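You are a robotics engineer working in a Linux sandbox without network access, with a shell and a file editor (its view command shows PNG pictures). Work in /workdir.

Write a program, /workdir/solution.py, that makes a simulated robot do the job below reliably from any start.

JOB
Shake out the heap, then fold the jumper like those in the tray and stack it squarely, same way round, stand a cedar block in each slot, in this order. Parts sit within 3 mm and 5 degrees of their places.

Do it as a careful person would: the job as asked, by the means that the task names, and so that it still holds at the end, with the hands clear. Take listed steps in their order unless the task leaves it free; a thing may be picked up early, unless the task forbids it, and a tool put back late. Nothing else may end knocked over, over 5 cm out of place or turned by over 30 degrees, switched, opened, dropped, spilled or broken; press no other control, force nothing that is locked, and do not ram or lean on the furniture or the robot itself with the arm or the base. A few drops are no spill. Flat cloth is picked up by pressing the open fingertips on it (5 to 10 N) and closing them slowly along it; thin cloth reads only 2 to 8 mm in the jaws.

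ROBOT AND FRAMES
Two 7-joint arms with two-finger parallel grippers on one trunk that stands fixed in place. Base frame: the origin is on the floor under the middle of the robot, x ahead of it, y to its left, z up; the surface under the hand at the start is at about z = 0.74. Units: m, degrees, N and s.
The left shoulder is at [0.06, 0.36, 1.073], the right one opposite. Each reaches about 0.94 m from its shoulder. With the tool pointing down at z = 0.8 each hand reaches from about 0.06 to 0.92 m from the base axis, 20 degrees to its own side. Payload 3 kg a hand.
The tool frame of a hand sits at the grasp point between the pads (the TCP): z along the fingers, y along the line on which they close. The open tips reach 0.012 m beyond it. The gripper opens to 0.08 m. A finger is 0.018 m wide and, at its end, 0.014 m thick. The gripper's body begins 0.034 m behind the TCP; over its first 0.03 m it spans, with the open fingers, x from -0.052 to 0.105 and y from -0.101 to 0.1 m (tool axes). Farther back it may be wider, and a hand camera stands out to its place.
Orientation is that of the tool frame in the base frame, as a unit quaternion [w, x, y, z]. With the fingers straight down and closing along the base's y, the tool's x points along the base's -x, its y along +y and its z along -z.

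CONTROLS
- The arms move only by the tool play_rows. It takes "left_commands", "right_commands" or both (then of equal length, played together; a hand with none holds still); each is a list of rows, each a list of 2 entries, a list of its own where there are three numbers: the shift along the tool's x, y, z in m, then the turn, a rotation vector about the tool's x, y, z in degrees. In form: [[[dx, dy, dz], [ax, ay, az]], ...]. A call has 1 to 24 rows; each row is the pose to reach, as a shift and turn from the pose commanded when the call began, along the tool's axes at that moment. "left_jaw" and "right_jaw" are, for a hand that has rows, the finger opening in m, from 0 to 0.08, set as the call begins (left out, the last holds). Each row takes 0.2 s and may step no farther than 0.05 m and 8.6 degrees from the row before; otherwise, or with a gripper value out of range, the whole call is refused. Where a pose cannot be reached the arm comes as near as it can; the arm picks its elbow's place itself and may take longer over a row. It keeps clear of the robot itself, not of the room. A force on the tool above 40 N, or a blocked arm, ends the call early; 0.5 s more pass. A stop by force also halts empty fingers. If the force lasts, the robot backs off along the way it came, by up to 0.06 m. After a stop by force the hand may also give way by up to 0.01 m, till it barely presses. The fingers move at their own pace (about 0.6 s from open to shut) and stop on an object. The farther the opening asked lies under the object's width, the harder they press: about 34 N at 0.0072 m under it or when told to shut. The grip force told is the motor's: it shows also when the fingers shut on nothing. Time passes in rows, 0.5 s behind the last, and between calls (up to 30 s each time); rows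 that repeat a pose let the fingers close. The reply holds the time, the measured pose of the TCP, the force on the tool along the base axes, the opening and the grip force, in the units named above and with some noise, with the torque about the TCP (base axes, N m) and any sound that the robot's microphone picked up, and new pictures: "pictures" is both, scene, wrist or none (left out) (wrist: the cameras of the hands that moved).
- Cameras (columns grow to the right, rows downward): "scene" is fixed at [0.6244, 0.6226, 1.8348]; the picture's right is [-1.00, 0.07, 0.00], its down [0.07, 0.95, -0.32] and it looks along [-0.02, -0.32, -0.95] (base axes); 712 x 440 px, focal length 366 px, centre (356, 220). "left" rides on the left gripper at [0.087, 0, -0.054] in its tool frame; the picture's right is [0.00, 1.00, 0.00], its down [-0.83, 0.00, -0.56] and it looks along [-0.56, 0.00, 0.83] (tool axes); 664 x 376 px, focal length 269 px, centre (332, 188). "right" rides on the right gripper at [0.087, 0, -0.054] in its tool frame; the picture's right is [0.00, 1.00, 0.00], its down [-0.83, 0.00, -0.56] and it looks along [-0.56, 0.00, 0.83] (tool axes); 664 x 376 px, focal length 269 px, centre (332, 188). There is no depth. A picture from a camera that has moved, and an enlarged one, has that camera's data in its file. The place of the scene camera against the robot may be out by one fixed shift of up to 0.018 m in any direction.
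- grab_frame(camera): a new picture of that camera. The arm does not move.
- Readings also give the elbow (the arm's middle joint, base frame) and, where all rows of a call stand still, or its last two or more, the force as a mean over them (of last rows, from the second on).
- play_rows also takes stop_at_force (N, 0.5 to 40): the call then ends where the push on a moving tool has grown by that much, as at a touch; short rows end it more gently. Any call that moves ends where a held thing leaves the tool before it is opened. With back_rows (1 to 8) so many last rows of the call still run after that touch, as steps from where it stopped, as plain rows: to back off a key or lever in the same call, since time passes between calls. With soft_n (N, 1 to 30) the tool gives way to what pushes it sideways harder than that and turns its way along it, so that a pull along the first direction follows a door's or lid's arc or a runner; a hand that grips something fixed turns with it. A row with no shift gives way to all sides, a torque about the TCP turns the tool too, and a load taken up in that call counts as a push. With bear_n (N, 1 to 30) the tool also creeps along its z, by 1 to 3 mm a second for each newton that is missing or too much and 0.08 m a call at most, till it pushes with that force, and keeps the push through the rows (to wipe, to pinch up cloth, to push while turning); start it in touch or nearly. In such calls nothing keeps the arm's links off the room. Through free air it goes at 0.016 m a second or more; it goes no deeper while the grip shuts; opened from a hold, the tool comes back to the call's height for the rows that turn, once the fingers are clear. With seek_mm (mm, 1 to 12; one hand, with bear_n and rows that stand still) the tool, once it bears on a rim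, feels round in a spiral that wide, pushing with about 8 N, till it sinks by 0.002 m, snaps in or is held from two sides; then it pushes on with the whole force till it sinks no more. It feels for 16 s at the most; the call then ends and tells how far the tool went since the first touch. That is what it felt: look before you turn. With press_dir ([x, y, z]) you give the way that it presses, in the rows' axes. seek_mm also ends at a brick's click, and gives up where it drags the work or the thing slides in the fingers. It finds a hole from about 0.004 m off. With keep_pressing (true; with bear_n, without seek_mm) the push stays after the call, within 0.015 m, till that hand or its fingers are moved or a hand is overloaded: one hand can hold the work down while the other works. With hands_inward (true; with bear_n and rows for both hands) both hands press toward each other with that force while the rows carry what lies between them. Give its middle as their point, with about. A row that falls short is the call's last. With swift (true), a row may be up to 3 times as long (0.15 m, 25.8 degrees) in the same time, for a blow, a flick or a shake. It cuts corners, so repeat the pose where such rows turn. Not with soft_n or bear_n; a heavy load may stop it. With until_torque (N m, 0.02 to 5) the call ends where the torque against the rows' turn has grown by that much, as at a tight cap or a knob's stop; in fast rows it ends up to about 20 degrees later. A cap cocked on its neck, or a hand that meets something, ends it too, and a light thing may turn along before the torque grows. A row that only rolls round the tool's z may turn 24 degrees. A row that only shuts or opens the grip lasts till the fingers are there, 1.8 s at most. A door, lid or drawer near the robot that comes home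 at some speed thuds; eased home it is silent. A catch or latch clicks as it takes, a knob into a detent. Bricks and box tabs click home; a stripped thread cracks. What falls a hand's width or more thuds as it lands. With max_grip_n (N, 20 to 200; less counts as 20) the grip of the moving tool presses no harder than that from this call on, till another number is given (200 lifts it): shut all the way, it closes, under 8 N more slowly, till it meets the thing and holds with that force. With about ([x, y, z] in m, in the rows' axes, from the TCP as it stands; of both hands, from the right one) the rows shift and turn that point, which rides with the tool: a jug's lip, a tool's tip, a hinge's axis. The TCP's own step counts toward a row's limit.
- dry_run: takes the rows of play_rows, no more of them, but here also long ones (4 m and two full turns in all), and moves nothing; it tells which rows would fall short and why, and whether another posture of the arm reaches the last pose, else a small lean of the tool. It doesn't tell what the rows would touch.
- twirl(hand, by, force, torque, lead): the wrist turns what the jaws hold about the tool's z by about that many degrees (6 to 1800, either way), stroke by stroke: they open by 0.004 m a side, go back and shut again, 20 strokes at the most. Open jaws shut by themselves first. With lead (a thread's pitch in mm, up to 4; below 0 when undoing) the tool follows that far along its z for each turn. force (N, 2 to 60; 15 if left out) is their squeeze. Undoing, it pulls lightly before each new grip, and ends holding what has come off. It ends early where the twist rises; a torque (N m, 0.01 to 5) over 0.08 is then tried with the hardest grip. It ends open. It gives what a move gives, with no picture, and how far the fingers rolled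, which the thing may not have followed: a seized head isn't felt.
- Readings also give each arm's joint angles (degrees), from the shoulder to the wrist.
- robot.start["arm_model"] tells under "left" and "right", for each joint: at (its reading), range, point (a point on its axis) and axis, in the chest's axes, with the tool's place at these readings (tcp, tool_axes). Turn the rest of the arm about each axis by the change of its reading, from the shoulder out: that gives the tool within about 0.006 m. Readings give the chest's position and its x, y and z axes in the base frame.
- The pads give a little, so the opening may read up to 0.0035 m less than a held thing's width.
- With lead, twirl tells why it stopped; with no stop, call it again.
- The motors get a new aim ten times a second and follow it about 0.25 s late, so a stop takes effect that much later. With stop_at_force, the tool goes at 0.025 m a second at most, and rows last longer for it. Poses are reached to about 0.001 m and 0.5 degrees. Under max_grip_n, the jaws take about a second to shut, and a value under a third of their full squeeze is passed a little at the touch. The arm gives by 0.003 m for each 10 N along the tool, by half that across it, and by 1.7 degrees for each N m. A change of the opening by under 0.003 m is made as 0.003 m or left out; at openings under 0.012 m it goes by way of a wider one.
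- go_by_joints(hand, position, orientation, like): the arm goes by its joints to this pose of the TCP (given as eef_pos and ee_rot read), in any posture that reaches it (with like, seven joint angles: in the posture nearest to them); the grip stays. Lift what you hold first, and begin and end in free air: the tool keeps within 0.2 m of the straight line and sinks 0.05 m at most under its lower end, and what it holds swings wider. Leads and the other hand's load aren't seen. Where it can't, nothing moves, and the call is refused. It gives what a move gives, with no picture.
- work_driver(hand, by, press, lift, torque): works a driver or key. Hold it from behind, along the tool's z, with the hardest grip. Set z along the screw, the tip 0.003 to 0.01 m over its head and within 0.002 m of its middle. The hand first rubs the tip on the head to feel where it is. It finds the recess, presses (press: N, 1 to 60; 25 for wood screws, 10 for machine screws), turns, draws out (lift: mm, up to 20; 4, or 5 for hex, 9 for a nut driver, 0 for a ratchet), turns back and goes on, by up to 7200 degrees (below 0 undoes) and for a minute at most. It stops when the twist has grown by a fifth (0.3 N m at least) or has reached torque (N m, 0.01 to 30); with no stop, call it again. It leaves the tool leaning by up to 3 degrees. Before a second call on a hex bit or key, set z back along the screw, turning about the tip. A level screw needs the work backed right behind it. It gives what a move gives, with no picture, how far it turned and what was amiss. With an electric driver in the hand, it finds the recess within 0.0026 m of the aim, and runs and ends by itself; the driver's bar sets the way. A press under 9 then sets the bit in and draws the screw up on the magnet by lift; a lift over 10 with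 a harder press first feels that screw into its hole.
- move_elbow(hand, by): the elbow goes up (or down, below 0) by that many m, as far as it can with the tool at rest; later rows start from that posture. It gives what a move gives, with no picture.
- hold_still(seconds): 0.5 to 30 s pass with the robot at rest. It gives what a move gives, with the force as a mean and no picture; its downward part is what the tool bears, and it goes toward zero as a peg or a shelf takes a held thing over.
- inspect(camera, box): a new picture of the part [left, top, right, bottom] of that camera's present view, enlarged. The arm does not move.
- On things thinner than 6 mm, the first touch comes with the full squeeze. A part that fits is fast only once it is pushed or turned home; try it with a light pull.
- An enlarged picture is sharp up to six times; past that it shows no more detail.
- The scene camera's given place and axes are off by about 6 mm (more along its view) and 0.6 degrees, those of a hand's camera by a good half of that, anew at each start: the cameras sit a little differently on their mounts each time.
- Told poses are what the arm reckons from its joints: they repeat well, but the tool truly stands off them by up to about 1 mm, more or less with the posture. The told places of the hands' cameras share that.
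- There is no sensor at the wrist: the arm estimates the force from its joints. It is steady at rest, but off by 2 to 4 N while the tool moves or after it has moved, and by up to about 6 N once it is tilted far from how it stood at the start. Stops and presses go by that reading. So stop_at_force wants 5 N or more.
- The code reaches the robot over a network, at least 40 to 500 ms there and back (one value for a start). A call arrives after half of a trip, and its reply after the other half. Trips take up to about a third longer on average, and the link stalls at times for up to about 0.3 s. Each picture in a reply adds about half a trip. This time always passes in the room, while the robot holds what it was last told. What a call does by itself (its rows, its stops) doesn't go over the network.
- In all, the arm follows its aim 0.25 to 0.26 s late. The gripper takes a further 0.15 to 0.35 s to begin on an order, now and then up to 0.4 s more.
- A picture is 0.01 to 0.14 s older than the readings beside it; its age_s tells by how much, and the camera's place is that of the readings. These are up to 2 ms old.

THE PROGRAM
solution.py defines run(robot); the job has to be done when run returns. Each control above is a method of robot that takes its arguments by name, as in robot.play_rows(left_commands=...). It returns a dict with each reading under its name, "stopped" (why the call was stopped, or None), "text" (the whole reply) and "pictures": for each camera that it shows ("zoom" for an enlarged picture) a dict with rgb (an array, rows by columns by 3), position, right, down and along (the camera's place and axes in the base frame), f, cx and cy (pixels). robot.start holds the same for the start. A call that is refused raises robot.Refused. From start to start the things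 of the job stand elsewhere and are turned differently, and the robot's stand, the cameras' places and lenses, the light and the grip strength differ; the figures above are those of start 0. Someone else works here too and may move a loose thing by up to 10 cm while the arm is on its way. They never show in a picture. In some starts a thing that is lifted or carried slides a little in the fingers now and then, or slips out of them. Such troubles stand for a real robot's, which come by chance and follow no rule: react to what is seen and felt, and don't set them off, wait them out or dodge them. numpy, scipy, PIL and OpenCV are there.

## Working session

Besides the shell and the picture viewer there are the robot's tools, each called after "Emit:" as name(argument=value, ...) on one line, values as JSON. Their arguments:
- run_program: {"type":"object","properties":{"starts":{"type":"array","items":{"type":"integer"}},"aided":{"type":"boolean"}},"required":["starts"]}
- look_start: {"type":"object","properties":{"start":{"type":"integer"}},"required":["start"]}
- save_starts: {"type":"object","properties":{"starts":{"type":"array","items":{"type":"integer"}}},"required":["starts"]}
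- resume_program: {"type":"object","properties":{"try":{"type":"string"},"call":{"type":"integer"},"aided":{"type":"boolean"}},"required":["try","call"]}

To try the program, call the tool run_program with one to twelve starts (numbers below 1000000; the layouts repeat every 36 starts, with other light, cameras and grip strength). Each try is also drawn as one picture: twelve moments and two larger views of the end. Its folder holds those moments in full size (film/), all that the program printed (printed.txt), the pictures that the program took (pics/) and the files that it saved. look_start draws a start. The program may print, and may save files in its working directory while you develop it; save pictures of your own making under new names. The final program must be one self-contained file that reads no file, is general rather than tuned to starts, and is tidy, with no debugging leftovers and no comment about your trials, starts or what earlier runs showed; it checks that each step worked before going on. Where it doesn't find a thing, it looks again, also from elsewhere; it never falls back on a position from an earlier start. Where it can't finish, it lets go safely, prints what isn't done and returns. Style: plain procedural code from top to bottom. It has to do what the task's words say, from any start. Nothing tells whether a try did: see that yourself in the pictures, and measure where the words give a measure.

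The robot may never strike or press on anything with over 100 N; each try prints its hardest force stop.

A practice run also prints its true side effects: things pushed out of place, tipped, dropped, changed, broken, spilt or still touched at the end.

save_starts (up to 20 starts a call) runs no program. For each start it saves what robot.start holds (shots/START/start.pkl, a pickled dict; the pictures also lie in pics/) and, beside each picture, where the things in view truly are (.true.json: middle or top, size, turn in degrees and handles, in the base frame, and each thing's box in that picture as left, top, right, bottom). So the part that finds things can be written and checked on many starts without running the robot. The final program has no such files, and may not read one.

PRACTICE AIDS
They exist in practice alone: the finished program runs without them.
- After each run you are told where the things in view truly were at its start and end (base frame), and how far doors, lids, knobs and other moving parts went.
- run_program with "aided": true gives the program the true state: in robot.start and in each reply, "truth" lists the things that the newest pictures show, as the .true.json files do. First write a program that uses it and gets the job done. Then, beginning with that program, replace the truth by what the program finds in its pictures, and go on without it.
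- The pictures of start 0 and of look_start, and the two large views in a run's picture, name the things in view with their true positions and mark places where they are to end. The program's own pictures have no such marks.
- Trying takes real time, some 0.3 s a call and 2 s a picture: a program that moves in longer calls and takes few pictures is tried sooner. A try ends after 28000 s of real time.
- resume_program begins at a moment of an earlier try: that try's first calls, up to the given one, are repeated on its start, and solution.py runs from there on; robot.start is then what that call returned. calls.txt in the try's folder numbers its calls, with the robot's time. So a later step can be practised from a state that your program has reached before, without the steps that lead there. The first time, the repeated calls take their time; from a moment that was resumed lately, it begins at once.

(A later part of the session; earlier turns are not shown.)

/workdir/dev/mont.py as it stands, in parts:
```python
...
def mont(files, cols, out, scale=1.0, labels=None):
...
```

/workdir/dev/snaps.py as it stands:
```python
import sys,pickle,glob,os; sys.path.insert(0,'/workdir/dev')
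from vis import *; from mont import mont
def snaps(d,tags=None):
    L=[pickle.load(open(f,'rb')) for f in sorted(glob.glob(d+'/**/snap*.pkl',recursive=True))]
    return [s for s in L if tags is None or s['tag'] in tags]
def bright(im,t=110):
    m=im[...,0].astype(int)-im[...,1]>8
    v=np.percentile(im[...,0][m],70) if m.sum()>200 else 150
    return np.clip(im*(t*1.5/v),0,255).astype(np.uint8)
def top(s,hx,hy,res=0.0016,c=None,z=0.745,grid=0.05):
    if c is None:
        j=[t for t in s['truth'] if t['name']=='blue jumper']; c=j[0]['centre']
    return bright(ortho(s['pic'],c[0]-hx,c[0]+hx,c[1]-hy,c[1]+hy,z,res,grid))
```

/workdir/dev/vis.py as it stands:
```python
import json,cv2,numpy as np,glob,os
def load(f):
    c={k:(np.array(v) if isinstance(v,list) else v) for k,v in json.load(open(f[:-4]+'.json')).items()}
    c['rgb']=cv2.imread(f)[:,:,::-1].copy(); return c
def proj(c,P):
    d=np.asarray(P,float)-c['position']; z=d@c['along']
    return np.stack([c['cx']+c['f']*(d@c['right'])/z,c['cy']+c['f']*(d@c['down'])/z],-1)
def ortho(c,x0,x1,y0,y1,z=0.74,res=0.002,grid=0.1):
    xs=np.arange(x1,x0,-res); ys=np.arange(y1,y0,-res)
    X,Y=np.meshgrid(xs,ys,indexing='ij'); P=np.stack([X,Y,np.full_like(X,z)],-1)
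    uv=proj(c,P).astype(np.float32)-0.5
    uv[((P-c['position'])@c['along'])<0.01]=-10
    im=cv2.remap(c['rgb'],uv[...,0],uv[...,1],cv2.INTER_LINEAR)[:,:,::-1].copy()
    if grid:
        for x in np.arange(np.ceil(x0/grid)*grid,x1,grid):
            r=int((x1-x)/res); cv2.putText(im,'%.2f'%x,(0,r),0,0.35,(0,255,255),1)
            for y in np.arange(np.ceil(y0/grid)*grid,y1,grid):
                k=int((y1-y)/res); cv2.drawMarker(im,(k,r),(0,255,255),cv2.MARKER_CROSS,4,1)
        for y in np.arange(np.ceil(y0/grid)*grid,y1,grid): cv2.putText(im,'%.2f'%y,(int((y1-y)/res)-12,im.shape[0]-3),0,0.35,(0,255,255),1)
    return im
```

Emit:
run_program(starts=[8,2,6,14,3,10,20,31,27,35,9,4], aided=true)

```text
start 8: the program ran to its end; ended at 76 s after 24 calls; force stops 0; side effects: none; picture: runs/006_start8/film.png
truly, at the start (base frame, m): blue jumper middle [0.811, 0.274, 0.766], its own corners (two of the hem, then the upper outer ends) [[0.778, 0.187, 0.742], [0.772, 0.396, 0.744], [0.823, 0.326, 0.744], [0.863, 0.259, 0.741]], the middle of its top edge [0.749, 0.278, 0.742], 19% lying open; cedar block middle [0.66, -0.416, 0.773], turned -90.0 degrees; cedar block middle [0.714, -0.433, 0.773], turned -176.0 degrees; cedar block middle [0.66, -0.484, 0.773], turned -90.0 degrees; cedar block middle [0.724, -0.484, 0.773], turned -90.0 degrees; folded jumper middle [0.406, -0.458, 0.786], turned -89.0 degrees; folded jumper middle [0.403, -0.459, 0.761], turned -91.0 degrees; woollens tray middle [0.432, -0.46, 0.755], turned -90.0 degrees; cedar block board middle [0.692, -0.45, 0.746], turned -90.0 degrees
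truly, at the end (base frame, m): blue jumper middle [0.368, 0.049, 0.742], its own corners (two of the hem, then the upper outer ends) [[0.421, -0.241, 0.746], [0.357, 0.364, 0.743], [0.478, 0.207, 0.745], [0.478, -0.108, 0.741]], the middle of its top edge [0.53, 0.052, 0.744], 81% lying open; cedar block middle [0.66, -0.416, 0.773], turned -90.0 degrees; cedar block middle [0.714, -0.433, 0.773], turned -176.0 degrees; cedar block middle [0.66, -0.484, 0.773], turned -90.0 degrees; cedar block middle [0.724, -0.484, 0.773], turned -90.0 degrees; folded jumper middle [0.406, -0.458, 0.786], turned -89.0 degrees; folded jumper middle [0.403, -0.459, 0.761], turned -91.0 degrees; woollens tray middle [0.432, -0.46, 0.755], turned -90.0 degrees
solution.py:264: RuntimeWarning: Mean of empty slice.
  d=unit(Q[np.linalg.norm(Q-near,axis=1)<0.055].mean(0)-Q.mean(0))
  ret = um.true_divide(
", line 347, in cloth
    c,d=tip(P,cuffs[0 if sg>0 else 1])
        ~~~^^^^^^^^^^^^^^^^^^^^^^^^^^^
  File "solution.py", line 266, in tip
    s=Q@d; c=Q[s>s.max()-0.03].mean(0)
                 ~~~~~^^
    return umr_maximum(a, axis, None, out, keepdims, initial, where)
ValueError: zero-size array to reduction operation maximum which has no identity

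8 real 786

start 2: the program ran to its end; ended at 226 s after 85 calls; force stops 2, the hardest at 40 N; side effects: none; picture: runs/006_start2/film.png
truly, at the start (base frame, m): blue jumper middle [0.747, 0.297, 0.766], its own corners (two of the hem, then the upper outer ends) [[0.776, 0.209, 0.742], [0.639, 0.366, 0.744], [0.723, 0.345, 0.744], [0.797, 0.319, 0.741]], the middle of its top edge [0.696, 0.261, 0.742], 19% lying open; cedar block middle [0.677, -0.438, 0.773], turned 142.0 degrees; cedar block middle [0.723, -0.419, 0.773], turned -92.0 degrees; cedar block middle [0.657, -0.485, 0.773], turned -92.0 degrees; cedar block middle [0.721, -0.487, 0.773], turned -92.0 degrees; folded jumper middle [0.406, -0.458, 0.786], turned -89.0 degrees; woollens tray middle [0.432, -0.46, 0.755], turned -90.0 degrees; folded jumper middle [0.403, -0.459, 0.761], turned -91.0 degrees; cedar block board middle [0.69, -0.452, 0.746], turned -92.0 degrees
truly, at the end (base frame, m): blue jumper middle [0.422, -0.462, 0.818], its own corners (two of the hem, then the upper outer ends) [[0.444, -0.431, 0.826], [0.411, -0.453, 0.819], [0.369, -0.405, 0.822], [0.34, -0.515, 0.8]], the middle of its top edge [0.346, -0.437, 0.807], 20% lying open; cedar block middle [0.677, -0.438, 0.773], turned 142.0 degrees; cedar block middle [0.723, -0.419, 0.773], turned -92.0 degrees; cedar block middle [0.657, -0.485, 0.773], turned -92.0 degrees; cedar block middle [0.721, -0.487, 0.773], turned -92.0 degrees; folded jumper middle [0.406, -0.458, 0.786], turned -89.0 degrees; folded jumper middle [0.403, -0.459, 0.761], turned -91.0 degrees; woollens tray middle [0.432, -0.46, 0.755], turned -90.0 degrees; cedar block board middle [0.69, -0.452, 0.746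], turned -92.0 degrees
2 real 2235

start 6: the program ran to its end; ended at 71 s after 24 calls; force stops 0; side effects: none; picture: runs/006_start6/film.png
truly, at the start (base frame, m): blue jumper middle [0.741, 0.3, 0.766], its own corners (two of the hem, then the upper outer ends) [[0.733, 0.207, 0.742], [0.67, 0.407, 0.744], [0.739, 0.353, 0.744], [0.796, 0.3, 0.741]], the middle of its top edge [0.68, 0.288, 0.742], 19% lying open; cedar block middle [0.66, -0.416, 0.773], turned -90.0 degrees; cedar block middle [0.724, -0.416, 0.773], turned -90.0 degrees; cedar block middle [0.66, -0.484, 0.773], turned -90.0 degrees; cedar block middle [0.736, -0.488, 0.773], turned -54.0 degrees; folded jumper middle [0.406, -0.458, 0.786], turned -89.0 degrees; folded jumper middle [0.403, -0.459, 0.761], turned -91.0 degrees; woollens tray middle [0.432, -0.46, 0.755], turned -90.0 degrees; cedar block board middle [0.692, -0.45, 0.746], turned -90.0 degrees
truly, at the end (base frame, m): blue jumper middle [0.368, 0.068, 0.742], its own corners (two of the hem, then the upper outer ends) [[0.413, -0.231, 0.742], [0.363, 0.372, 0.744], [0.486, 0.22, 0.749], [0.471, -0.095, 0.741]], the middle of its top edge [0.527, 0.062, 0.742], 82% lying open; cedar block middle [0.66, -0.416, 0.773], turned -90.0 degrees; cedar block middle [0.724, -0.416, 0.773], turned -90.0 degrees; cedar block middle [0.66, -0.484, 0.773], turned -90.0 degrees; cedar block middle [0.736, -0.488, 0.773], turned -54.0 degrees; folded jumper middle [0.406, -0.458, 0.786], turned -89.0 degrees
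solution.py:264: RuntimeWarning: Mean of empty slice.
  d=unit(Q[np.linalg.norm(Q-near,axis=1)<0.055].mean(0)-Q.mean(0))
  ret = um.true_divide(
", line 347, in cloth
    c,d=tip(P,cuffs[0 if sg>0 else 1])
        ~~~^^^^^^^^^^^^^^^^^^^^^^^^^^^
  File "solution.py", line 266, in tip
    s=Q@d; c=Q[s>s.max()-0.03].mean(0)
                 ~~~~~^^
    return umr_maximum(a, axis, None, out, keepdims, initial, where)
ValueError: zero-size array to reduction operation maximum which has no identity

6 real 763

start 14: the program ran to its end; ended at 243 s after 84 calls; force stops 1, the hardest at 40 N; side effects: none; picture: runs/006_start14/film.png
truly, at the start (base frame, m): blue jumper middle [0.699, 0.28, 0.766], its own corners (two of the hem, then the upper outer ends) [[0.68, 0.189, 0.742], [0.642, 0.395, 0.744], [0.704, 0.333, 0.744], [0.753, 0.273, 0.741]], the middle of its top edge [0.637, 0.275, 0.742], 19% lying open; cedar block middle [0.66, -0.416, 0.773], turned -90.0 degrees; cedar block middle [0.724, -0.416, 0.773], turned -90.0 degrees; cedar block middle [0.66, -0.484, 0.773], turned -90.0 degrees; cedar block middle [0.736, -0.486, 0.773], turned -63.0 degrees; folded jumper middle [0.406, -0.458, 0.786], turned -89.0 degrees; woollens tray middle [0.432, -0.46, 0.755], turned -90.0 degrees; folded jumper middle [0.403, -0.459, 0.761], turned -91.0 degrees; cedar block board middle [0.692, -0.45, 0.746], turned -90.0 degrees
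truly, at the end (base frame, m): blue jumper middle [0.505, 0.055, 0.756], its own corners (two of the hem, then the upper outer ends) [[0.487, 0.059, 0.745], [0.615, 0.088, 0.754], [0.575, 0.125, 0.761], [0.581, 0.002, 0.762]], the middle of its top edge [0.629, 0.064, 0.742], 28% lying open; cedar block middle [0.66, -0.416, 0.773], turned -90.0 degrees; cedar block middle [0.724, -0.416, 0.773], turned -90.0 degrees; cedar block middle [0.66, -0.484, 0.773], turned -90.0 degrees; cedar block middle [0.736, -0.486, 0.773], turned -63.0 degrees; folded jumper middle [0.406, -0.458, 0.786], turned -89.0 degrees; folded jumper middle [0.403, -0.459, 0.761], turned -91.0 degrees; woollens tray middle [0.432, -0.46, 0.755], turned -90.0 degrees; cedar block board middle [0.692, -0.45, 0.746], turned -90.0 degrees
14 real 2157

start 3: the program ran to its end; ended at 77 s after 24 calls; force stops 1, the hardest at 40 N; side effects: none; picture: runs/006_start3/film.png
truly, at the start (base frame, m): blue jumper middle [0.766, 0.387, 0.766], its own corners (two of the hem, then the upper outer ends) [[0.75, 0.295, 0.742], [0.703, 0.499, 0.744], [0.768, 0.441, 0.744], [0.82, 0.383, 0.741]], the middle of its top edge [0.704, 0.379, 0.742], 19% lying open; cedar block middle [0.648, -0.33, 0.773], turned -48.0 degrees; cedar block middle [0.724, -0.316, 0.773], turned -90.0 degrees; cedar block middle [0.66, -0.384, 0.773], turned -90.0 degrees; cedar block middle [0.703, -0.379, 0.773], turned 23.0 degrees; folded jumper middle [0.406, -0.358, 0.786], turned -89.0 degrees; woollens tray middle [0.432, -0.36, 0.755], turned -90.0 degrees; folded jumper middle [0.403, -0.359, 0.761], turned -91.0 degrees; cedar block board middle [0.692, -0.35, 0.746], turned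 -90.0 degrees
truly, at the end (base frame, m): blue jumper middle [0.433, 0.182, 0.745], its own corners (two of the hem, then the upper outer ends) [[0.364, -0.163, 0.755], [0.362, 0.476, 0.744], [0.563, 0.341, 0.741], [0.567, 0.028, 0.742]], the middle of its top edge [0.608, 0.184, 0.742], 89% lying open; cedar block middle [0.648, -0.33, 0.773], turned -48.0 degrees; cedar block middle [0.724, -0.316, 0.773], turned -90.0 degrees; cedar block middle [0.66, -0.384, 0.773], turned -90.0 degrees; cedar block middle [0.703, -0.379, 0.773], turned 23.0 degrees; folded jumper middle [0.406, -0.358, 0.786], turned -89.0 degrees; folded jumper middle [0.403, -0.359, 0.761], turned -91.0 degrees
solution.py:264: RuntimeWarning: Mean of empty slice.
  d=unit(Q[np.linalg.norm(Q-near,axis=1)<0.055].mean(0)-Q.mean(0))
  ret = um.true_divide(
", line 347, in cloth
    c,d=tip(P,cuffs[0 if sg>0 else 1])
        ~~~^^^^^^^^^^^^^^^^^^^^^^^^^^^
  File "solution.py", line 266, in tip
    s=Q@d; c=Q[s>s.max()-0.03].mean(0)
                 ~~~~~^^
    return umr_maximum(a, axis, None, out, keepdims, initial, where)
ValueError: zero-size array to reduction operation maximum which has no identity

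3 real 728

start 10: the program ran to its end; ended at 216 s after 84 calls; force stops 1, the hardest at 40 N; side effects: none; picture: runs/006_start10/film.png
truly, at the start (base frame, m): blue jumper middle [0.74, 0.416, 0.766], its own corners (two of the hem, then the upper outer ends) [[0.727, 0.324, 0.742], [0.674, 0.526, 0.744], [0.74, 0.47, 0.744], [0.794, 0.413, 0.741]], the middle of its top edge [0.678, 0.407, 0.742], 19% lying open; cedar block middle [0.676, -0.316, 0.773], turned 28.0 degrees; cedar block middle [0.724, -0.316, 0.773], turned -90.0 degrees; cedar block middle [0.66, -0.384, 0.773], turned -90.0 degrees; cedar block middle [0.724, -0.384, 0.773], turned -90.0 degrees; folded jumper middle [0.406, -0.358, 0.786], turned -89.0 degrees; woollens tray middle [0.432, -0.36, 0.755], turned -90.0 degrees; folded jumper middle [0.403, -0.359, 0.761], turned -91.0 degrees; cedar block board middle [0.692, -0.35, 0.746], turned -90.0 degrees
truly, at the end (base frame, m): blue jumper middle [0.359, -0.229, 0.779], its own corners (two of the hem, then the upper outer ends) [[0.459, -0.363, 0.809], [0.467, -0.363, 0.801], [0.346, -0.247, 0.778], [0.364, -0.221, 0.768]], the middle of its top edge [0.325, -0.161, 0.752], 36% lying open; cedar block middle [0.676, -0.316, 0.773], turned 28.0 degrees; cedar block middle [0.724, -0.316, 0.773], turned -90.0 degrees; cedar block middle [0.66, -0.384, 0.773], turned -90.0 degrees; cedar block middle [0.724, -0.384, 0.773], turned -90.0 degrees; folded jumper middle [0.406, -0.358, 0.786], turned -89.0 degrees; folded jumper middle [0.403, -0.359, 0.761], turned -91.0 degrees; woollens tray middle [0.432, -0.36, 0.755], turned -90.0 degrees; cedar block board middle [0.692, -0.35, 0.746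], turned -90.0 degrees
10 real 2015

start 20: the program ran to its end; ended at 185 s after 71 calls; force stops 1, the hardest at 40 N; side effects: none; picture: runs/006_start20/film.png
truly, at the start (base frame, m): blue jumper middle [0.728, 0.232, 0.766], its own corners (two of the hem, then the upper outer ends) [[0.764, 0.147, 0.742], [0.615, 0.294, 0.744], [0.701, 0.279, 0.744], [0.776, 0.258, 0.741]], the middle of its top edge [0.68, 0.193, 0.742], 19% lying open; cedar block middle [0.61, -0.416, 0.773], turned -90.0 degrees; cedar block middle [0.674, -0.416, 0.773], turned -90.0 degrees; cedar block middle [0.61, -0.484, 0.773], turned -90.0 degrees; cedar block middle [0.652, -0.49, 0.773], turned 107.0 degrees; folded jumper middle [0.356, -0.458, 0.786], turned -89.0 degrees; woollens tray middle [0.382, -0.46, 0.755], turned -90.0 degrees; folded jumper middle [0.353, -0.459, 0.761], turned -91.0 degrees; cedar block board middle [0.642, -0.45, 0.746], turned -90.0 degrees
truly, at the end (base frame, m): blue jumper middle [0.353, -0.367, 0.794], its own corners (two of the hem, then the upper outer ends) [[0.375, -0.136, 0.744], [0.428, -0.306, 0.746], [0.356, -0.437, 0.826], [0.278, -0.307, 0.751]], the middle of its top edge [0.295, -0.335, 0.803], 33% lying open; cedar block middle [0.61, -0.416, 0.773], turned -90.0 degrees; cedar block middle [0.674, -0.416, 0.773], turned -90.0 degrees; cedar block middle [0.61, -0.484, 0.773], turned -90.0 degrees; cedar block middle [0.652, -0.49, 0.773], turned 107.0 degrees; folded jumper middle [0.356, -0.458, 0.786], turned -89.0 degrees; woollens tray middle [0.382, -0.46, 0.755], turned -90.0 degrees; cedar block board middle [0.642, -0.45, 0.746], turned -90.0 degrees
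20 real 1503

start 31: the program ran to its end; ended at 213 s after 85 calls; force stops 0; side effects: none; picture: runs/006_start31/film.png
truly, at the start (base frame, m): blue jumper middle [0.739, 0.347, 0.767], its own corners (two of the hem, then the upper outer ends) [[0.713, 0.258, 0.742], [0.689, 0.466, 0.744], [0.747, 0.4, 0.744], [0.792, 0.337, 0.741]], the middle of its top edge [0.676, 0.347, 0.742], 19% lying open; cedar block middle [0.66, -0.366, 0.773], turned -90.0 degrees; cedar block middle [0.724, -0.366, 0.773], turned -90.0 degrees; cedar block middle [0.66, -0.434, 0.773], turned -90.0 degrees; cedar block middle [0.724, -0.434, 0.773], turned -90.0 degrees; folded jumper middle [0.406, -0.408, 0.786], turned -89.0 degrees; folded jumper middle [0.403, -0.409, 0.761], turned -91.0 degrees; woollens tray middle [0.432, -0.41, 0.755], turned -90.0 degrees; cedar block board middle [0.692, -0.4, 0.746], turned -90.0 degrees
truly, at the end (base frame, m): blue jumper middle [0.422, -0.308, 0.789], its own corners (two of the hem, then the upper outer ends) [[0.376, -0.038, 0.743], [0.384, -0.325, 0.804], [0.417, -0.474, 0.806], [0.442, -0.251, 0.741]], the middle of its top edge [0.446, -0.353, 0.801], 33% lying open; cedar block middle [0.66, -0.366, 0.773], turned -90.0 degrees; cedar block middle [0.724, -0.366, 0.773], turned -90.0 degrees; cedar block middle [0.66, -0.434, 0.773], turned -90.0 degrees; cedar block middle [0.724, -0.434, 0.773], turned -90.0 degrees; folded jumper middle [0.406, -0.408, 0.786], turned -89.0 degrees; folded jumper middle [0.403, -0.409, 0.761], turned -91.0 degrees; woollens tray middle [0.432, -0.41, 0.755], turned -90.0 degrees; cedar block board middle [0.692, -0.4, 0.746], turned -90.0 degrees
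31 real 2079

start 27: the program ran to its end; ended at 173 s after 69 calls; force stops 1, the hardest at 40 N; side effects: none; picture: runs/006_start27/film.png
truly, at the start (base frame, m): blue jumper middle [0.746, 0.379, 0.766], its own corners (two of the hem, then the upper outer ends) [[0.752, 0.286, 0.742], [0.66, 0.474, 0.744], [0.736, 0.432, 0.744], [0.8, 0.387, 0.741]], the middle of its top edge [0.688, 0.358, 0.742], 19% lying open; cedar block middle [0.71, -0.366, 0.773], turned -90.0 degrees; cedar block middle [0.774, -0.366, 0.773], turned -90.0 degrees; cedar block middle [0.71, -0.434, 0.773], turned -90.0 degrees; cedar block middle [0.774, -0.434, 0.773], turned -90.0 degrees; folded jumper middle [0.456, -0.408, 0.786], turned -89.0 degrees; folded jumper middle [0.453, -0.409, 0.761], turned -91.0 degrees; woollens tray middle [0.482, -0.41, 0.755], turned -90.0 degrees; cedar block board middle [0.742, -0.4, 0.746], turned -90.0 degrees
truly, at the end (base frame, m): blue jumper middle [0.68, 0.099, 0.748], its own corners (two of the hem, then the upper outer ends) [[0.769, 0.038, 0.759], [0.769, 0.103, 0.742], [0.584, 0.221, 0.755], [0.585, -0.046, 0.757]], the middle of its top edge [0.531, 0.11, 0.742], 50% lying open; cedar block middle [0.71, -0.366, 0.773], turned -90.0 degrees; cedar block middle [0.774, -0.366, 0.773], turned -90.0 degrees; cedar block middle [0.71, -0.434, 0.773], turned -90.0 degrees; cedar block middle [0.774, -0.434, 0.773], turned -90.0 degrees
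^^^^^^^^^^^^^^^^^^^^^^^^^^^^^^^^^^^^^^^^^^^^^^^^^^^^^^^^^^^^^^^^^^^^^^^^^^^^^^^^^^^^^
  File "solution.py", line 299, in carry
    g=make_pose(a,TOUCH,jaw_yaw(hand,a,closing,0)); g=within_reach(hand,g,heading(g[3]))
                                                      ~~~~~~~~~~~~^^^^^^^^^^^^^^^^^^^^^^
  File "solution.py", line 99, in within_reach
    raise Trouble("the %s hand cannot reach %s" % (hand, np.round(pose[:3], 2)))
<run_path>.Trouble: the left hand cannot reach [ 0.86 -0.01  0.75]

27 real 1478

start 35: the program ran to its end; ended at 271 s after 83 calls; force stops 2, the hardest at 40 N; side effects: none; picture: runs/006_start35/film.png
truly, at the start (base frame, m): blue jumper middle [0.793, 0.321, 0.766], its own corners (two of the hem, then the upper outer ends) [[0.834, 0.238, 0.742], [0.676, 0.374, 0.744], [0.763, 0.365, 0.744], [0.839, 0.35, 0.741]], the middle of its top edge [0.747, 0.278, 0.742], 19% lying open; cedar block middle [0.71, -0.366, 0.773], turned -90.0 degrees; cedar block middle [0.774, -0.366, 0.773], turned -90.0 degrees; cedar block middle [0.71, -0.434, 0.773], turned -90.0 degrees; cedar block middle [0.774, -0.434, 0.773], turned -90.0 degrees; folded jumper middle [0.456, -0.408, 0.786], turned -89.0 degrees; folded jumper middle [0.453, -0.409, 0.761], turned -91.0 degrees; woollens tray middle [0.482, -0.41, 0.755], turned -90.0 degrees; cedar block board middle [0.742, -0.4, 0.746], turned -90.0 degrees
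truly, at the end (base frame, m): blue jumper middle [0.452, -0.252, 0.771], its own corners (two of the hem, then the upper outer ends) [[0.256, -0.073, 0.741], [0.46, -0.441, 0.802], [0.555, -0.39, 0.798], [0.489, -0.191, 0.778]], the middle of its top edge [0.593, -0.265, 0.742], 41% lying open; cedar block middle [0.71, -0.366, 0.773], turned -90.0 degrees; cedar block middle [0.774, -0.366, 0.773], turned -90.0 degrees; cedar block middle [0.71, -0.434, 0.773], turned -90.0 degrees; cedar block middle [0.774, -0.434, 0.773], turned -90.0 degrees; folded jumper middle [0.452, -0.409, 0.786], turned -88.0 degrees; folded jumper middle [0.452, -0.41, 0.761], turned -90.0 degrees; woollens tray middle [0.483, -0.415, 0.755], turned -89.0 degrees; cedar block board middle [0.742, -0.4, 0.746], turned -90.0 degrees
35 real 2453

start 9: the program ran to its end; ended at 112 s after 40 calls; force stops 0; side effects: none; picture: runs/006_start9/film.png
truly, at the start (base frame, m): blue jumper middle [0.706, 0.379, 0.766], its own corners (two of the hem, then the upper outer ends) [[0.716, 0.287, 0.742], [0.615, 0.47, 0.744], [0.693, 0.431, 0.744], [0.759, 0.39, 0.741]], the middle of its top edge [0.648, 0.355, 0.742], 19% lying open; cedar block middle [0.724, -0.399, 0.773], turned -170.0 degrees; cedar block middle [0.679, -0.327, 0.773], turned 159.0 degrees; cedar block middle [0.66, -0.384, 0.773], turned -90.0 degrees; cedar block middle [0.811, -0.406, 0.751], turned -91.0 degrees; folded jumper middle [0.406, -0.358, 0.786], turned -89.0 degrees; woollens tray middle [0.432, -0.36, 0.755], turned -90.0 degrees; cedar block board middle [0.692, -0.35, 0.746], turned -90.0 degrees; folded jumper middle [0.403, -0.359, 0.761], turned -91.0 degrees
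truly, at the end (base frame, m): blue jumper middle [0.706, 0.379, 0.766], its own corners (two of the hem, then the upper outer ends) [[0.716, 0.287, 0.742], [0.615, 0.47, 0.744], [0.693, 0.431, 0.744], [0.759, 0.39, 0.741]], the middle of its top edge [0.648, 0.355, 0.742], 19% lying open; cedar block middle [0.568, -0.332, 0.773], turned -90.0 degrees; cedar block middle [0.568, -0.387, 0.773], turned 91.0 degrees; cedar block middle [0.569, -0.441, 0.773], turned -90.0 degrees; cedar block middle [0.811, -0.406, 0.751], turned -91.0 degrees; woollens tray middle [0.433, -0.36, 0.755], turned -90.0 degrees; folded jumper middle [0.407, -0.359, 0.786], turned -89.0 degrees; cedar block board middle [0.692, -0.35, 0.746], turned -90.0 degrees; folded jumper middle [0.405, -0.36, 0.761], turned -91.0 degrees; towel middle [0.762, -0.712, 0.76], its own corners [[0.815, -0.798, 0.741], [0.81, -0.7, 0.741], [0.722, -0.644, 0.741], [0.695, -0.715, 0.741]], 17% lying open
9 real 231

start 4: the program ran to its end; ended at 99 s after 47 calls; force stops 0; side effects: none; picture: runs/006_start4/film.png
truly, at the start (base frame, m): blue jumper middle [0.776, 0.318, 0.766], its own corners (two of the hem, then the upper outer ends) [[0.793, 0.227, 0.742], [0.678, 0.401, 0.744], [0.759, 0.369, 0.744], [0.828, 0.333, 0.741]], the middle of its top edge [0.72, 0.289, 0.742], 18% lying open; cedar block middle [0.705, -0.368, 0.773], turned -81.0 degrees; cedar block middle [0.768, -0.359, 0.773], turned -81.0 degrees; cedar block middle [0.715, -0.436, 0.773], turned -81.0 degrees; cedar block middle [0.778, -0.426, 0.773], turned -81.0 degrees; folded jumper middle [0.456, -0.408, 0.786], turned -89.0 degrees; folded jumper middle [0.453, -0.409, 0.761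], turned -91.0 degrees; woollens tray middle [0.482, -0.41, 0.755], turned -90.0 degrees; cedar block board middle [0.742, -0.397, 0.746], turned -81.0 degrees
truly, at the end (base frame, m): blue jumper middle [0.776, 0.318, 0.766], its own corners (two of the hem, then the upper outer ends) [[0.793, 0.227, 0.742], [0.678, 0.401, 0.744], [0.759, 0.369, 0.744], [0.828, 0.333, 0.741]], the middle of its top edge [0.72, 0.289, 0.742], 18% lying open; cedar block middle [0.618, -0.491, 0.773], turned -90.0 degrees; cedar block middle [0.619, -0.437, 0.773], turned -91.0 degrees; cedar block middle [0.618, -0.384, 0.773], turned -90.0 degrees; cedar block middle [0.619, -0.33, 0.773], turned -90.0 degrees; woollens tray middle [0.482, -0.41, 0.755], turned -90.0 degrees; cedar block board middle [0.742, -0.397, 0.746], turned -81.0 degrees; folded jumper middle [0.456, -0.408, 0.786], turned -89.0 degrees; folded jumper middle [0.453, -0.409, 0.761], turned -91.0 degrees
4 real 184
```

```bash
cd /workdir; ls runs; ls runs/006_start8 | head -50 | tr '\n' ' '
```

```text
003_start3
004_start3
005_start2
005_start3
005_start7
005_start8
006_start10
006_start14
006_start2
006_start20
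006_start27
006_start3
006_start31
006_start35
006_start4
006_start6
006_start8
006_start9
calls.txt film film.png log.txt pics printed.txt snap01_shut.pkl snap02_drape.pkl snap03_shut.pkl snap04_laid.pkl snap05_laid.pkl snap06_A.pkl snap07_shut.pkl snap08_shut.pkl snap09_laid.pkl snap10_laid.pkl snap11_F.pkl snap12_collar.pkl solution.py 
```

```bash
cd /workdir; python3 - <<'E'
import sys; sys.path.insert(0,'dev')
from snaps import *
ims=[];lab=[]
for s in [8,2,6,14,3,10,20,31,27,35]:
    for k in snaps(f'runs/006_start{s}',['A','F']):
        ims.append(top(k,0.27,0.42,0.0021,grid=0.1)); lab.append(f"{s} {k['tag']}")
mont(ims,4,'view/a.png',1,lab)
E
grep -h -E "force|stop|block" runs/006_start*/log.txt | grep -v cedar | cut -c1-220 | head -20
```

```text
 127.6 shut stopped in row 3 (left hand): the force on the tool passed its limit at 40 N (the readings are from after the stop); the commanded pose is now the measured one l:[0.6018, 0.2048, 0.7523] F[0.7, -0.2, 0.8] w0.
  32.5 shut stopped in row 1 (right hand): the force on the tool passed its limit at 40 N (the readings are from after the stop); the commanded pose is now the measured one l:[0.4998, 0.3907, 1.0822] F[-1.4, 0.2, -0.4] w
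  28.4 shut stopped in row 1 (right hand): the force on the tool passed its limit at 40 N (the readings are from after the stop); the commanded pose is now the measured one l:[0.5, 0.3898, 1.08] F[0.4, -0.5, -0.8] w0.004
 131.3 shut stopped in row 3 (left hand): the force on the tool passed its limit at 40 N (the readings are from after the stop); the commanded pose is now the measured one l:[0.5116, 0.2209, 0.7522] F[0.0, 0.9, -0.2] w0.
  26.7 shut stopped in row 1 (right hand): the force on the tool passed its limit at 40 N (the readings are from after the stop); the commanded pose is now the measured one l:[0.5027, 0.3895, 1.08] F[0.6, -0.4, 1.1] w0.0
  31.4 shut stopped in row 1 (right hand): the force on the tool passed its limit at 40 N (the readings are from after the stop); the commanded pose is now the measured one l:[0.5014, 0.4409, 1.0814] F[0.9, 1.4, 0.5] w0.
  32.2 shut stopped in row 1 (right hand): the force on the tool passed its limit at 40 N (the readings are from after the stop); the commanded pose is now the measured one l:[0.5018, 0.4888, 1.0788] F[0.4, -0.8, 1.2] w0
 174.9 half stopped in row 1 (right hand): the arm was blocked (forearm on the other arm); the commanded pose is now the measured one l:[0.4647, 0.1755, 0.7629] F[1.5, -1.5, 3.8] w0.0068 r:[0.4731, 0.0407, 0.7601] F[-1.4
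   6.2 shut stopped in row 1 (left hand): the force on the tool passed its limit at 40 N (the readings are from after the stop); the commanded pose is now the measured one l:[0.8285, 0.2474, 0.7532] F[-2.5, -0.1, -0.4] w
  47.7 in stopped in row 4 (right hand): the force on the tool changed by as much as was asked; the commanded pose now lies on the row's line, as far along as the tool got l:[0.3298, 0.5601, 1.1007] F[-1.4, -0.4, -0.5] w
left_ft_force: [-1.4, -0.4, -0.5]
left_grip_force: 0.0
  63.4 in stopped in row 4 (right hand): the force on the tool changed by as much as was asked; the commanded pose now lies on the row's line, as far along as the tool got l:[0.3298, 0.5601, 1.1007] F[0.2, -1.2, -0.2] w0
left_ft_force: [0.2, -1.2, -0.2]
left_grip_force: 0.1
  78.2 in stopped in row 4 (right hand): the force on the tool changed by as much as was asked; the commanded pose now lies on the row's line, as far along as the tool got l:[0.3298, 0.5601, 1.1007] F[0.1, -1.4, 0.2] w0.
left_ft_force: [0.1, -1.4, 0.2]
left_grip_force: 0.0
  93.9 in stopped in row 4 (right hand): the force on the tool changed by as much as was asked; the commanded pose now lies on the row's line, as far along as the tool got l:[0.3298, 0.5601, 1.1007] F[-0.4, -1.2, 0.5] w0
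left_ft_force: [-0.4, -1.2, 0.5]
```

View /workdir/view/a.png

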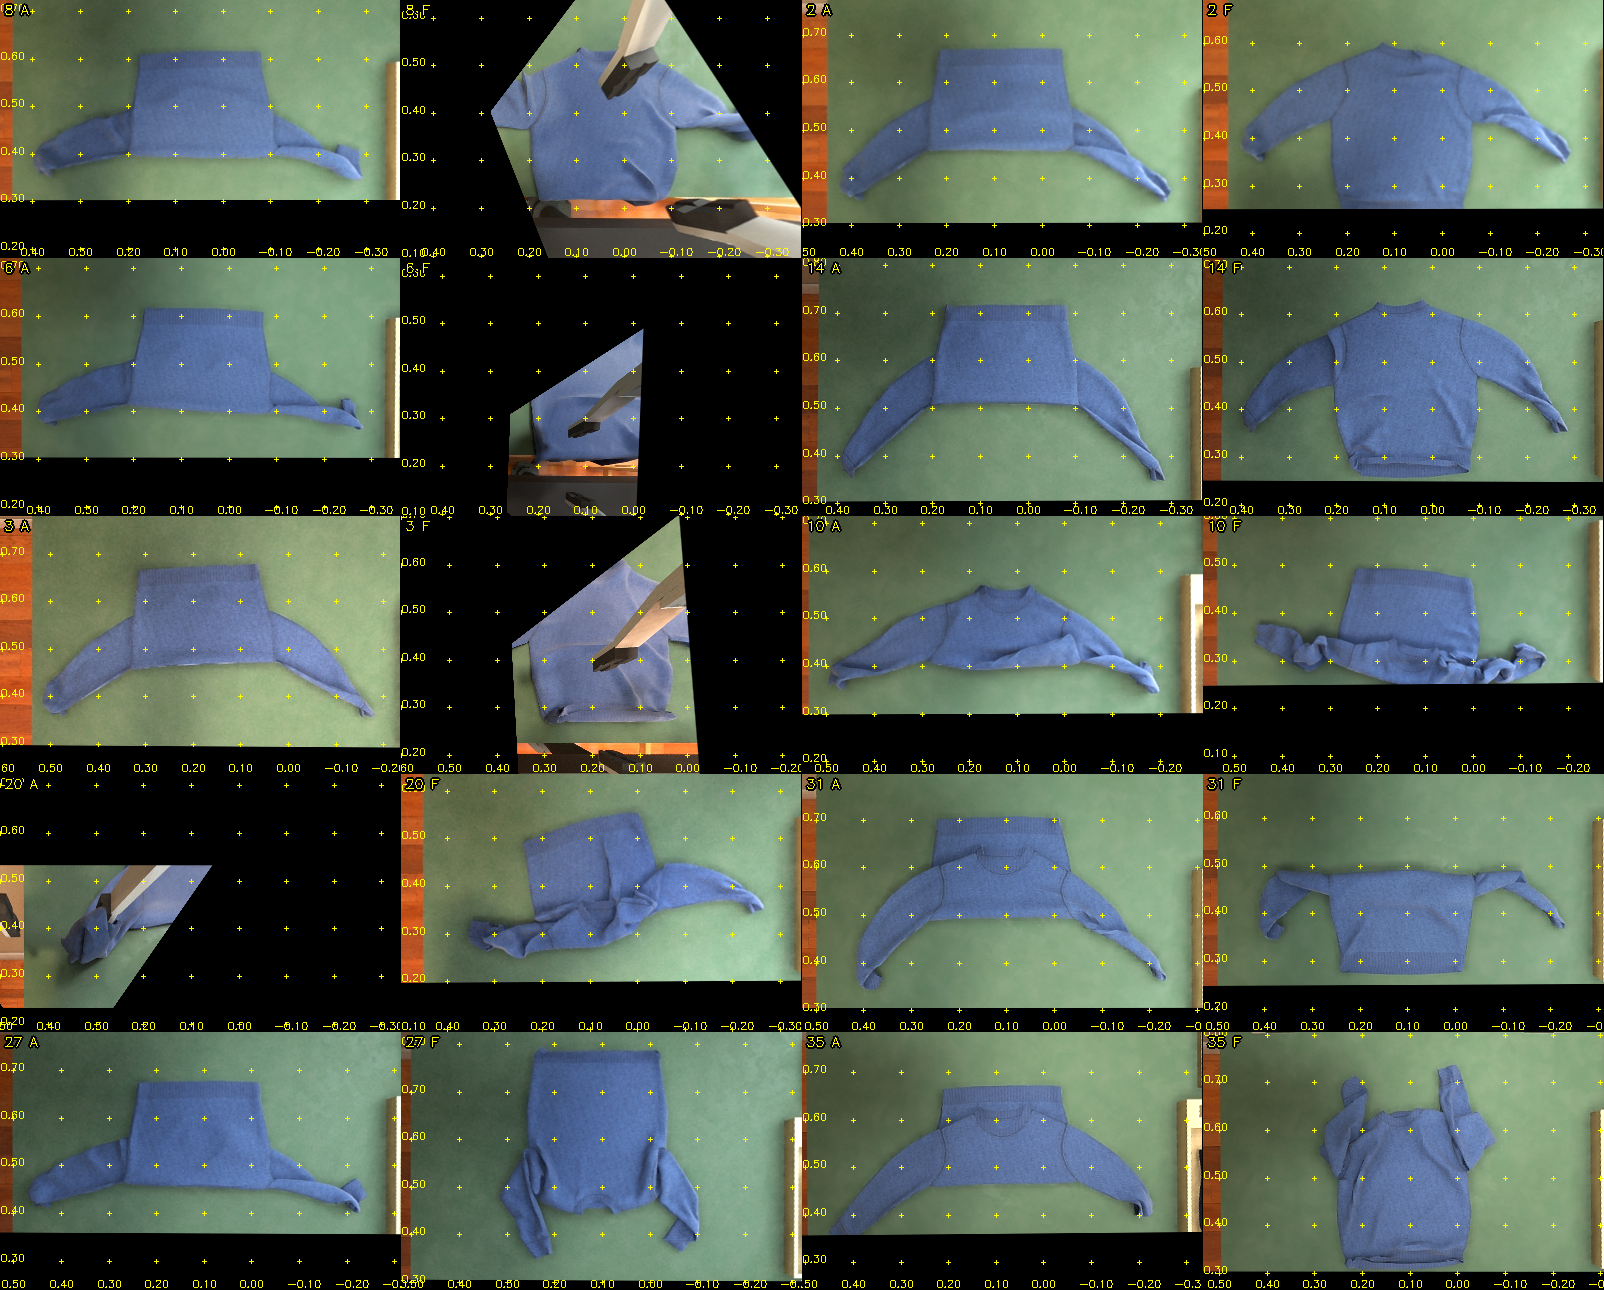

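```bash
cd /workdir; grep -v truth runs/006_start2/log.txt | sed 's/the commanded pose is now the measured one//; s/(the readings are from after the stop);//' | cut -c1-215 | head -64; echo; for s in 8 6 3 20; do grep -E "view" runs/006_start$s/log.txt | grep -v None | cut -c1-330|head -1; done; for s in 14 3 10 20 27 35; do grep -B1 "shut stopped" runs/006_start$s/log.txt | head -2| sed 's/stopped.*measured one//' | cut -c1-200; done
```

```text
   4.1 bear None l:[0.6463, 0.3618, 0.7542] F[-0.6, 0.4, 5.0] w0.05 r:[0.5207, -0.4184, 1.1045] F[-0.4, 0.1, -0.4] w0.0799
   7.5 shut None l:[0.6471, 0.362, 0.7542] F[-0.7, 1.0, 7.8] w0.0048 r:[0.5206, -0.4184, 1.1045] F[0.2, -0.4, 1.5] w0.0799
  14.7 up None l:[0.5004, -0.1389, 1.5002] F[-1.7, -0.5, -2.4] w0.0043 r:[0.3299, -0.5611, 1.1] F[1.0, 0.3, -0.8] w0.0799
  19.1 draped None l:[0.5001, 0.3896, 1.0803] F[0.2, -0.4, -0.7] w0.0041 r:[0.3299, -0.561, 1.0998] F[1.1, -0.2, -1.0] w0.0799
  22.1 cuff [0.5164, -0.1343] [0.091, -0.9958]
  27.3 bear None l:[0.5, 0.3895, 1.0801] F[0.6, -0.4, -1.3] w0.0041 r:[0.5172, -0.1342, 0.7525] F[-1.2, -1.1, 7.7] w0.0598
  28.4 shut stopped in row 1 (right hand): the force on the tool passed its limit at 40 N   l:[0.5, 0.3898, 1.08] F[0.4, -0.5, -0.8] w0.0041 r:[0.516, -0.1329, 0.7528] F[-1.4, 1.0, 0.9] w0.0132
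  32.0 spread None l:[0.5504, 0.3941, 1.1996] F[1.3, -0.4, -0.6] w0.0041 r:[0.5502, -0.2758, 1.199] F[0.7, 1.9, -1.8] w0.0036
  34.8 shaken None l:[0.5502, 0.3953, 1.2005] F[0.6, -0.6, -1.5] w0.0041 r:[0.5501, -0.2745, 1.2008] F[-0.4, 2.6, 0.3] w0.0036
  39.6 laid None l:[0.3708, 0.3799, 0.7661] F[-0.4, 0.2, -0.6] w0.0041 r:[0.3706, -0.2588, 0.7659] F[0.6, 0.6, -1.4] w0.0036
  40.9 open None l:[0.3709, 0.3803, 0.7655] F[-0.2, 0.2, -0.9] w0.04 r:[0.3709, -0.2585, 0.765] F[0.3, 0.1, -1.5] w0.0396
  46.0 view A None l:[0.5935, 0.0599, 1.2077] F[-0.3, 1.8, 0.2] w0.0799 r:[0.3285, -0.5603, 1.0992] F[0.2, 0.1, 0.1] w0.0396
  46.0 hem [0.666, 0.216] [0.668, -0.04]
  51.8 bear None l:[0.6574, 0.1978, 0.7541] F[-1.4, 1.5, 5.8] w0.0301 r:[0.6617, -0.0208, 0.755] F[0.7, -0.8, 2.9] w0.0297
  57.8 shut None l:[0.6572, 0.1973, 0.7542] F[-0.8, 1.6, 7.1] w0.0034 r:[0.6621, -0.0199, 0.7548] F[-1.0, -0.1, 7.1] w0.0029
  64.9 open None l:[0.2529, 0.1953, 0.7565] F[-0.3, -0.1, -1.2] w0.0304 r:[0.2546, -0.0245, 0.7567] F[-0.8, 0.6, 0.1] w0.0298
  71.1 view F None l:[0.5583, 0.0603, 1.2062] F[-0.8, 0.8, 0.4] w0.0799 r:[0.3296, -0.5611, 1.0991] F[0.9, 0.7, 0.4] w0.0298
  77.7 bear None l:[0.3813, 0.3972, 0.7566] F[-0.4, -0.2, 5.3] w0.0301 r:[0.3296, -0.5612, 1.0991] F[1.4, -0.5, -0.6] w0.0298
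  80.5 shut None l:[0.3815, 0.3967, 0.7567] F[0.1, -1.4, 6.8] w0.0041 r:[0.3296, -0.5612, 1.0991] F[1.4, -0.6, -0.7] w0.0298
  84.5 carried None l:[0.3202, 0.0642, 0.7616] F[-0.2, 2.4, 4.1] w0.0041 r:[0.3297, -0.5611, 1.0991] F[1.0, 0.6, -0.2] w0.0298
  86.1 open None l:[0.3202, 0.064, 0.7618] F[0.1, 1.1, 0.0] w0.0251 r:[0.3297, -0.5611, 1.0991] F[1.0, 0.4, -0.1] w0.0298
  89.9 view sleeve None l:[0.4688, 0.0848, 1.1063] F[1.7, 0.7, -0.6] w0.0799 r:[0.3298, -0.5611, 1.0992] F[0.0, 1.2, 0.6] w0.0298
  97.2 bear None l:[0.3285, 0.5586, 1.0998] F[-0.7, 0.5, -0.8] w0.0799 r:[0.3743, -0.2523, 0.7558] F[-0.8, 0.8, 5.2] w0.0298
 103.2 shut None l:[0.3284, 0.5587, 1.0998] F[-0.6, 0.6, -0.8] w0.0799 r:[0.3749, -0.2516, 0.7557] F[-1.3, 1.9, 7.9] w0.0035
 107.2 carried None l:[0.3286, 0.5588, 1.0996] F[-0.3, 0.6, -0.7] w0.0799 r:[0.3234, 0.1143, 0.7591] F[-0.3, -0.4, 1.4] w0.0034
 108.4 open None l:[0.3286, 0.5587, 1.0996] F[-0.3, 0.5, -0.5] w0.0799 r:[0.3233, 0.1143, 0.7589] F[0.5, -0.4, 1.6] w0.0253
 113.2 view sleeve None l:[0.4709, 0.0862, 1.1046] F[0.0, 1.4, -0.2] w0.0799 r:[0.3313, -0.5605, 1.1] F[0.8, 0.2, 0.4] w0.0253
 117.4 bear None l:[0.2741, 0.2195, 0.7546] F[-0.5, 1.1, 6.9] w0.0301 r:[0.3314, -0.5602, 1.0999] F[-0.3, -0.1, 0.4] w0.0253
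 118.8 shut None l:[0.2736, 0.2057, 0.7547] F[-1.2, 2.5, 5.5] w0.0 r:[0.3314, -0.5602, 1.0999] F[-0.4, -0.2, 0.7] w0.0253
 121.3 carried None l:[0.269, 0.148, 0.7588] F[-1.7, 0.7, 0.4] w0.0 r:[0.3315, -0.5602, 1.0999] F[-0.6, -0.7, 0.3] w0.0253
 122.5 open None l:[0.2689, 0.148, 0.7588] F[-1.8, 0.6, 0.4] w0.0251 r:[0.3315, -0.5601, 1.0999] F[-0.7, -0.8, 0.3] w0.0253
 126.4 view flap None l:[0.4705, 0.0876, 1.0757] F[0.6, 1.0, -0.7] w0.0799 r:[0.3317, -0.5602, 1.0998] F[2.0, 0.5, 0.0] w0.0253
 130.2 bear None l:[0.5116, 0.2278, 0.754] F[-1.9, 1.6, 6.9] w0.03 r:[0.3314, -0.5602, 1.0999] F[0.2, 0.2, -0.8] w0.0253
 131.3 shut stopped in row 3 (left hand): the force on the tool passed its limit at 40 N   l:[0.5116, 0.2209, 0.7522] F[0.0, 0.9, -0.2] w0.0041 r:[0.3315, -0.5602, 1.0999] F[1.2, 0.4, -0.4] w0.0253
 133.8 carried None l:[0.5083, 0.1213, 0.7655] F[0.5, 0.2, -0.4] w0.0041 r:[0.3315, -0.5601, 1.0999] F[0.8, 0.8, -0.6] w0.0253
 135.0 open None l:[0.5083, 0.1213, 0.7655] F[0.6, 0.3, -0.2] w0.0251 r:[0.3315, -0.5601, 1.0999] F[0.7, 0.7, -0.5] w0.0253
 138.5 view flap None l:[0.4713, 0.0873, 1.0752] F[-0.1, 1.0, -0.8] w0.0799 r:[0.3315, -0.56, 1.1] F[1.1, 0.6, -1.3] w0.0253
 142.5 bear None l:[0.262, -0.0349, 0.7542] F[-1.4, 1.5, 8.2] w0.0301 r:[0.3314, -0.5601, 1.1] F[0.9, 0.0, 0.1] w0.0253
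 143.9 shut None l:[0.2627, -0.0198, 0.7545] F[1.2, -2.2, 5.9] w0.0024 r:[0.3315, -0.5601, 1.0999] F[0.6, 0.1, 1.1] w0.0253
 146.3 carried None l:[0.2653, 0.0352, 0.7603] F[1.0, -0.3, 0.5] w0.0024 r:[0.3315, -0.5601, 1.0999] F[0.3, 0.0, 0.8] w0.0253
 151.9 open None l:[0.2652, 0.0351, 0.7599] F[0.6, 0.1, -0.5] w0.0253 r:[0.3315, -0.5601, 1.0999] F[0.8, 0.4, 0.8] w0.0253
 155.7 view flap None l:[0.4699, 0.087, 1.0762] F[-0.2, 1.1, -0.1] w0.0799 r:[0.3317, -0.5601, 1.0999] F[0.9, 1.3, -0.5] w0.0253
 159.5 bear None l:[0.5027, -0.0635, 0.7563] F[-0.9, 0.0, 6.6] w0.0302 r:[0.3314, -0.5601, 1.1] F[0.5, 1.3, 0.4] w0.0253
 160.9 shut None l:[0.5032, -0.0501, 0.7561] F[-0.5, -1.8, 6.4] w0.0 r:[0.3315, -0.5601, 1.1] F[0.4, 1.5, 0.4] w0.0253
 163.3 carried None l:[0.5056, 0.0465, 0.7632] F[0.4, 1.8, -0.6] w0.0 r:[0.3316, -0.5601, 1.0999] F[0.7, 1.3, -0.9] w0.0253
 164.5 open None l:[0.5056, 0.0465, 0.7633] F[0.4, 1.8, -0.3] w0.0251 r:[0.3315, -0.5602, 1.0999] F[0.6, 1.5, -0.7] w0.0253
 168.8 view flap None l:[0.4685, 0.0859, 1.0747] F[0.9, 0.7, -0.8] w0.0798 r:[0.3315, -0.5601, 1.1] F[0.8, 0.0, -1.5] w0.0253
 176.1 bear None l:[0.5596, 0.145, 0.7574] F[-0.8, 0.1, -1.2] w0.0398 r:[0.5553, 0.0174, 0.7567] F[-1.3, 0.0, 2.1] w0.0405
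 182.1 shut None l:[0.5592, 0.1432, 0.7561] F[-2.6, 0.7, 7.1] w0.0036 r:[0.5554, 0.019, 0.7567] F[0.3, 0.8, 7.7] w0.0041
 185.5 half None l:[0.2749, 0.1598, 0.7703] F[-1.8, -1.4, -0.3] w0.0036 r:[0.2697, 0.0225, 0.7697] F[0.7, 1.8, 0.4] w0.0041
 187.5 open None l:[0.2753, 0.1597, 0.7706] F[-1.1, 1.1, -0.4] w0.0297 r:[0.2703, 0.0234, 0.7698] F[-0.8, -0.8, -0.8] w0.0301
 193.6 view pack None l:[0.3852, 0.0874, 1.0047] F[0.6, 1.6, -0.8] w0.0799 r:[0.3286, -0.5596, 1.1002] F[-1.5, 1.7, -0.6] w0.0301
 202.0 bear None l:[0.3307, 0.5612, 1.0997] F[0.2, 0.1, 0.8] w0.0799 r:[0.3916, 0.0835, 0.7643] F[0.4, 1.2, 3.2] w0.0601
 204.2 shut None l:[0.3307, 0.5612, 1.0997] F[0.2, -0.1, 0.6] w0.0799 r:[0.3921, 0.0838, 0.7632] F[-1.0, -1.6, 8.7] w0.0084
 206.8 lifted None l:[0.3309, 0.5612, 1.0996] F[0.6, -0.1, 0.4] w0.0799 r:[0.2386, 0.088, 1.0459] F[0.0, 1.1, -2.1] w0.0083
 218.0 put None l:[0.3294, 0.5605, 1.1008] F[-0.3, 1.5, -0.2] w0.0799 r:[0.4852, -0.4617, 0.8227] F[-4.4, 1.9, 9.2] w0.0085
 221.0 open None l:[0.3295, 0.5604, 1.1008] F[-0.6, 1.4, 0.0] w0.0799 r:[0.485, -0.4619, 0.8244] F[1.9, -0.4, 0.9] w0.05
 225.8 view end None l:[0.3294, 0.5604, 1.1008] F[-0.7, 1.1, -0.1] w0.0799 r:[0.4643, -0.4574, 1.0058] F[0.7, 0.4, 0.1] w0.0799

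  31.1 bear None l:[0.4996, 0.3907, 1.0823] F[-1.7, 0.1, -0.7] w0.0032 r:[0.4918, -0.1646, 0.7526] F[-2.6, -1.5, 9.1] w0.0601
  32.5 shut  l:[0.4998, 0.3907, 1.0822] F[-1.4, 0.2, -0.4] w0.0032 r:[0.4915, -0.1645, 0.7526] F[0.7, -0.3, 0.1] w0.0167
  30.8 bear None l:[0.5019, 0.4889, 1.0789] F[0.6, 0.1, 2.0] w0.0031 r:[0.495, -0.0628, 0.7522] F[-4.9, -2.9, 8.6] w0.0597
  32.2 shut  l:[0.5018, 0.4888, 1.0788] F[0.4, -0.8, 1.2] w0.0031 r:[0.495, -0.0637, 0.7521] F[-4.8, -1.5, 3.8] w0.0242
 126.5 bear None l:[0.6027, 0.2114, 0.7522] F[0.1, -1.0, 3.6] w0.0303 r:[0.329, -0.5593, 1.1012] F[-0.7, 0.6, -0.1] w0.0249
 127.6 shut  l:[0.6018, 0.2048, 0.7523] F[0.7, -0.2, 0.8] w0.0036 r:[0.3291, -0.5594, 1.1011] F[-0.6, 0.9, -0.3] w0.0249
  25.6 bear None l:[0.5026, 0.3896, 1.0801] F[1.1, -0.7, 1.0] w0.0029 r:[0.4664, -0.1755, 0.7523] F[-1.9, -1.4, 4.7] w0.0601
  26.7 shut  l:[0.5027, 0.3895, 1.08] F[0.6, -0.4, 1.1] w0.0029 r:[0.4672, -0.1755, 0.7524] F[-0.3, -0.1, 0.6] w0.0129
  30.2 bear None l:[0.5012, 0.441, 1.0814] F[0.5, 0.8, 0.1] w0.0035 r:[0.5173, -0.0486, 0.7523] F[-0.3, -1.1, 8.0] w0.0598
  31.4 shut  l:[0.5014, 0.4409, 1.0814] F[0.9, 1.4, 0.5] w0.0035 r:[0.518, -0.0484, 0.7525] F[0.0, -0.7, 0.3] w0.0297
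   4.8 bear None l:[0.8288, 0.2476, 0.7531] F[-2.3, -0.1, 4.1] w0.05 r:[0.4355, -0.3748, 1.015] F[-0.1, -0.4, 0.3] w0.08
   6.2 shut  l:[0.8285, 0.2474, 0.7532] F[-2.5, -0.1, -0.4] w0.0221 r:[0.4355, -0.3748, 1.015] F[-0.3, -0.3, 0.4] w0.08
```

```bash
cd /workdir; python3 - <<'E'
import sys; sys.path.insert(0,'dev')
from snaps import *
ims=[];lab=[]
for s in [2,14]:
    for k in snaps(f'runs/006_start{s}',['sleeve','flap','pack','end','collar']):
        if k['tag']=='collar': im=top(k,0.1,0.105,0.0006,c=[t for t in k['truth'] if t['name']=='blue jumper'][0]['neck'],grid=0)
        else: im=top(k,0.2,0.21,0.0012,grid=0.05,z=0.81 if k['tag']=='end' else 0.748)
        ims.append(im); lab.append(f"{s} {k['tag']}")
mont(ims,5,'view/a.png',1,lab)
E
```

```text
(no output)
```

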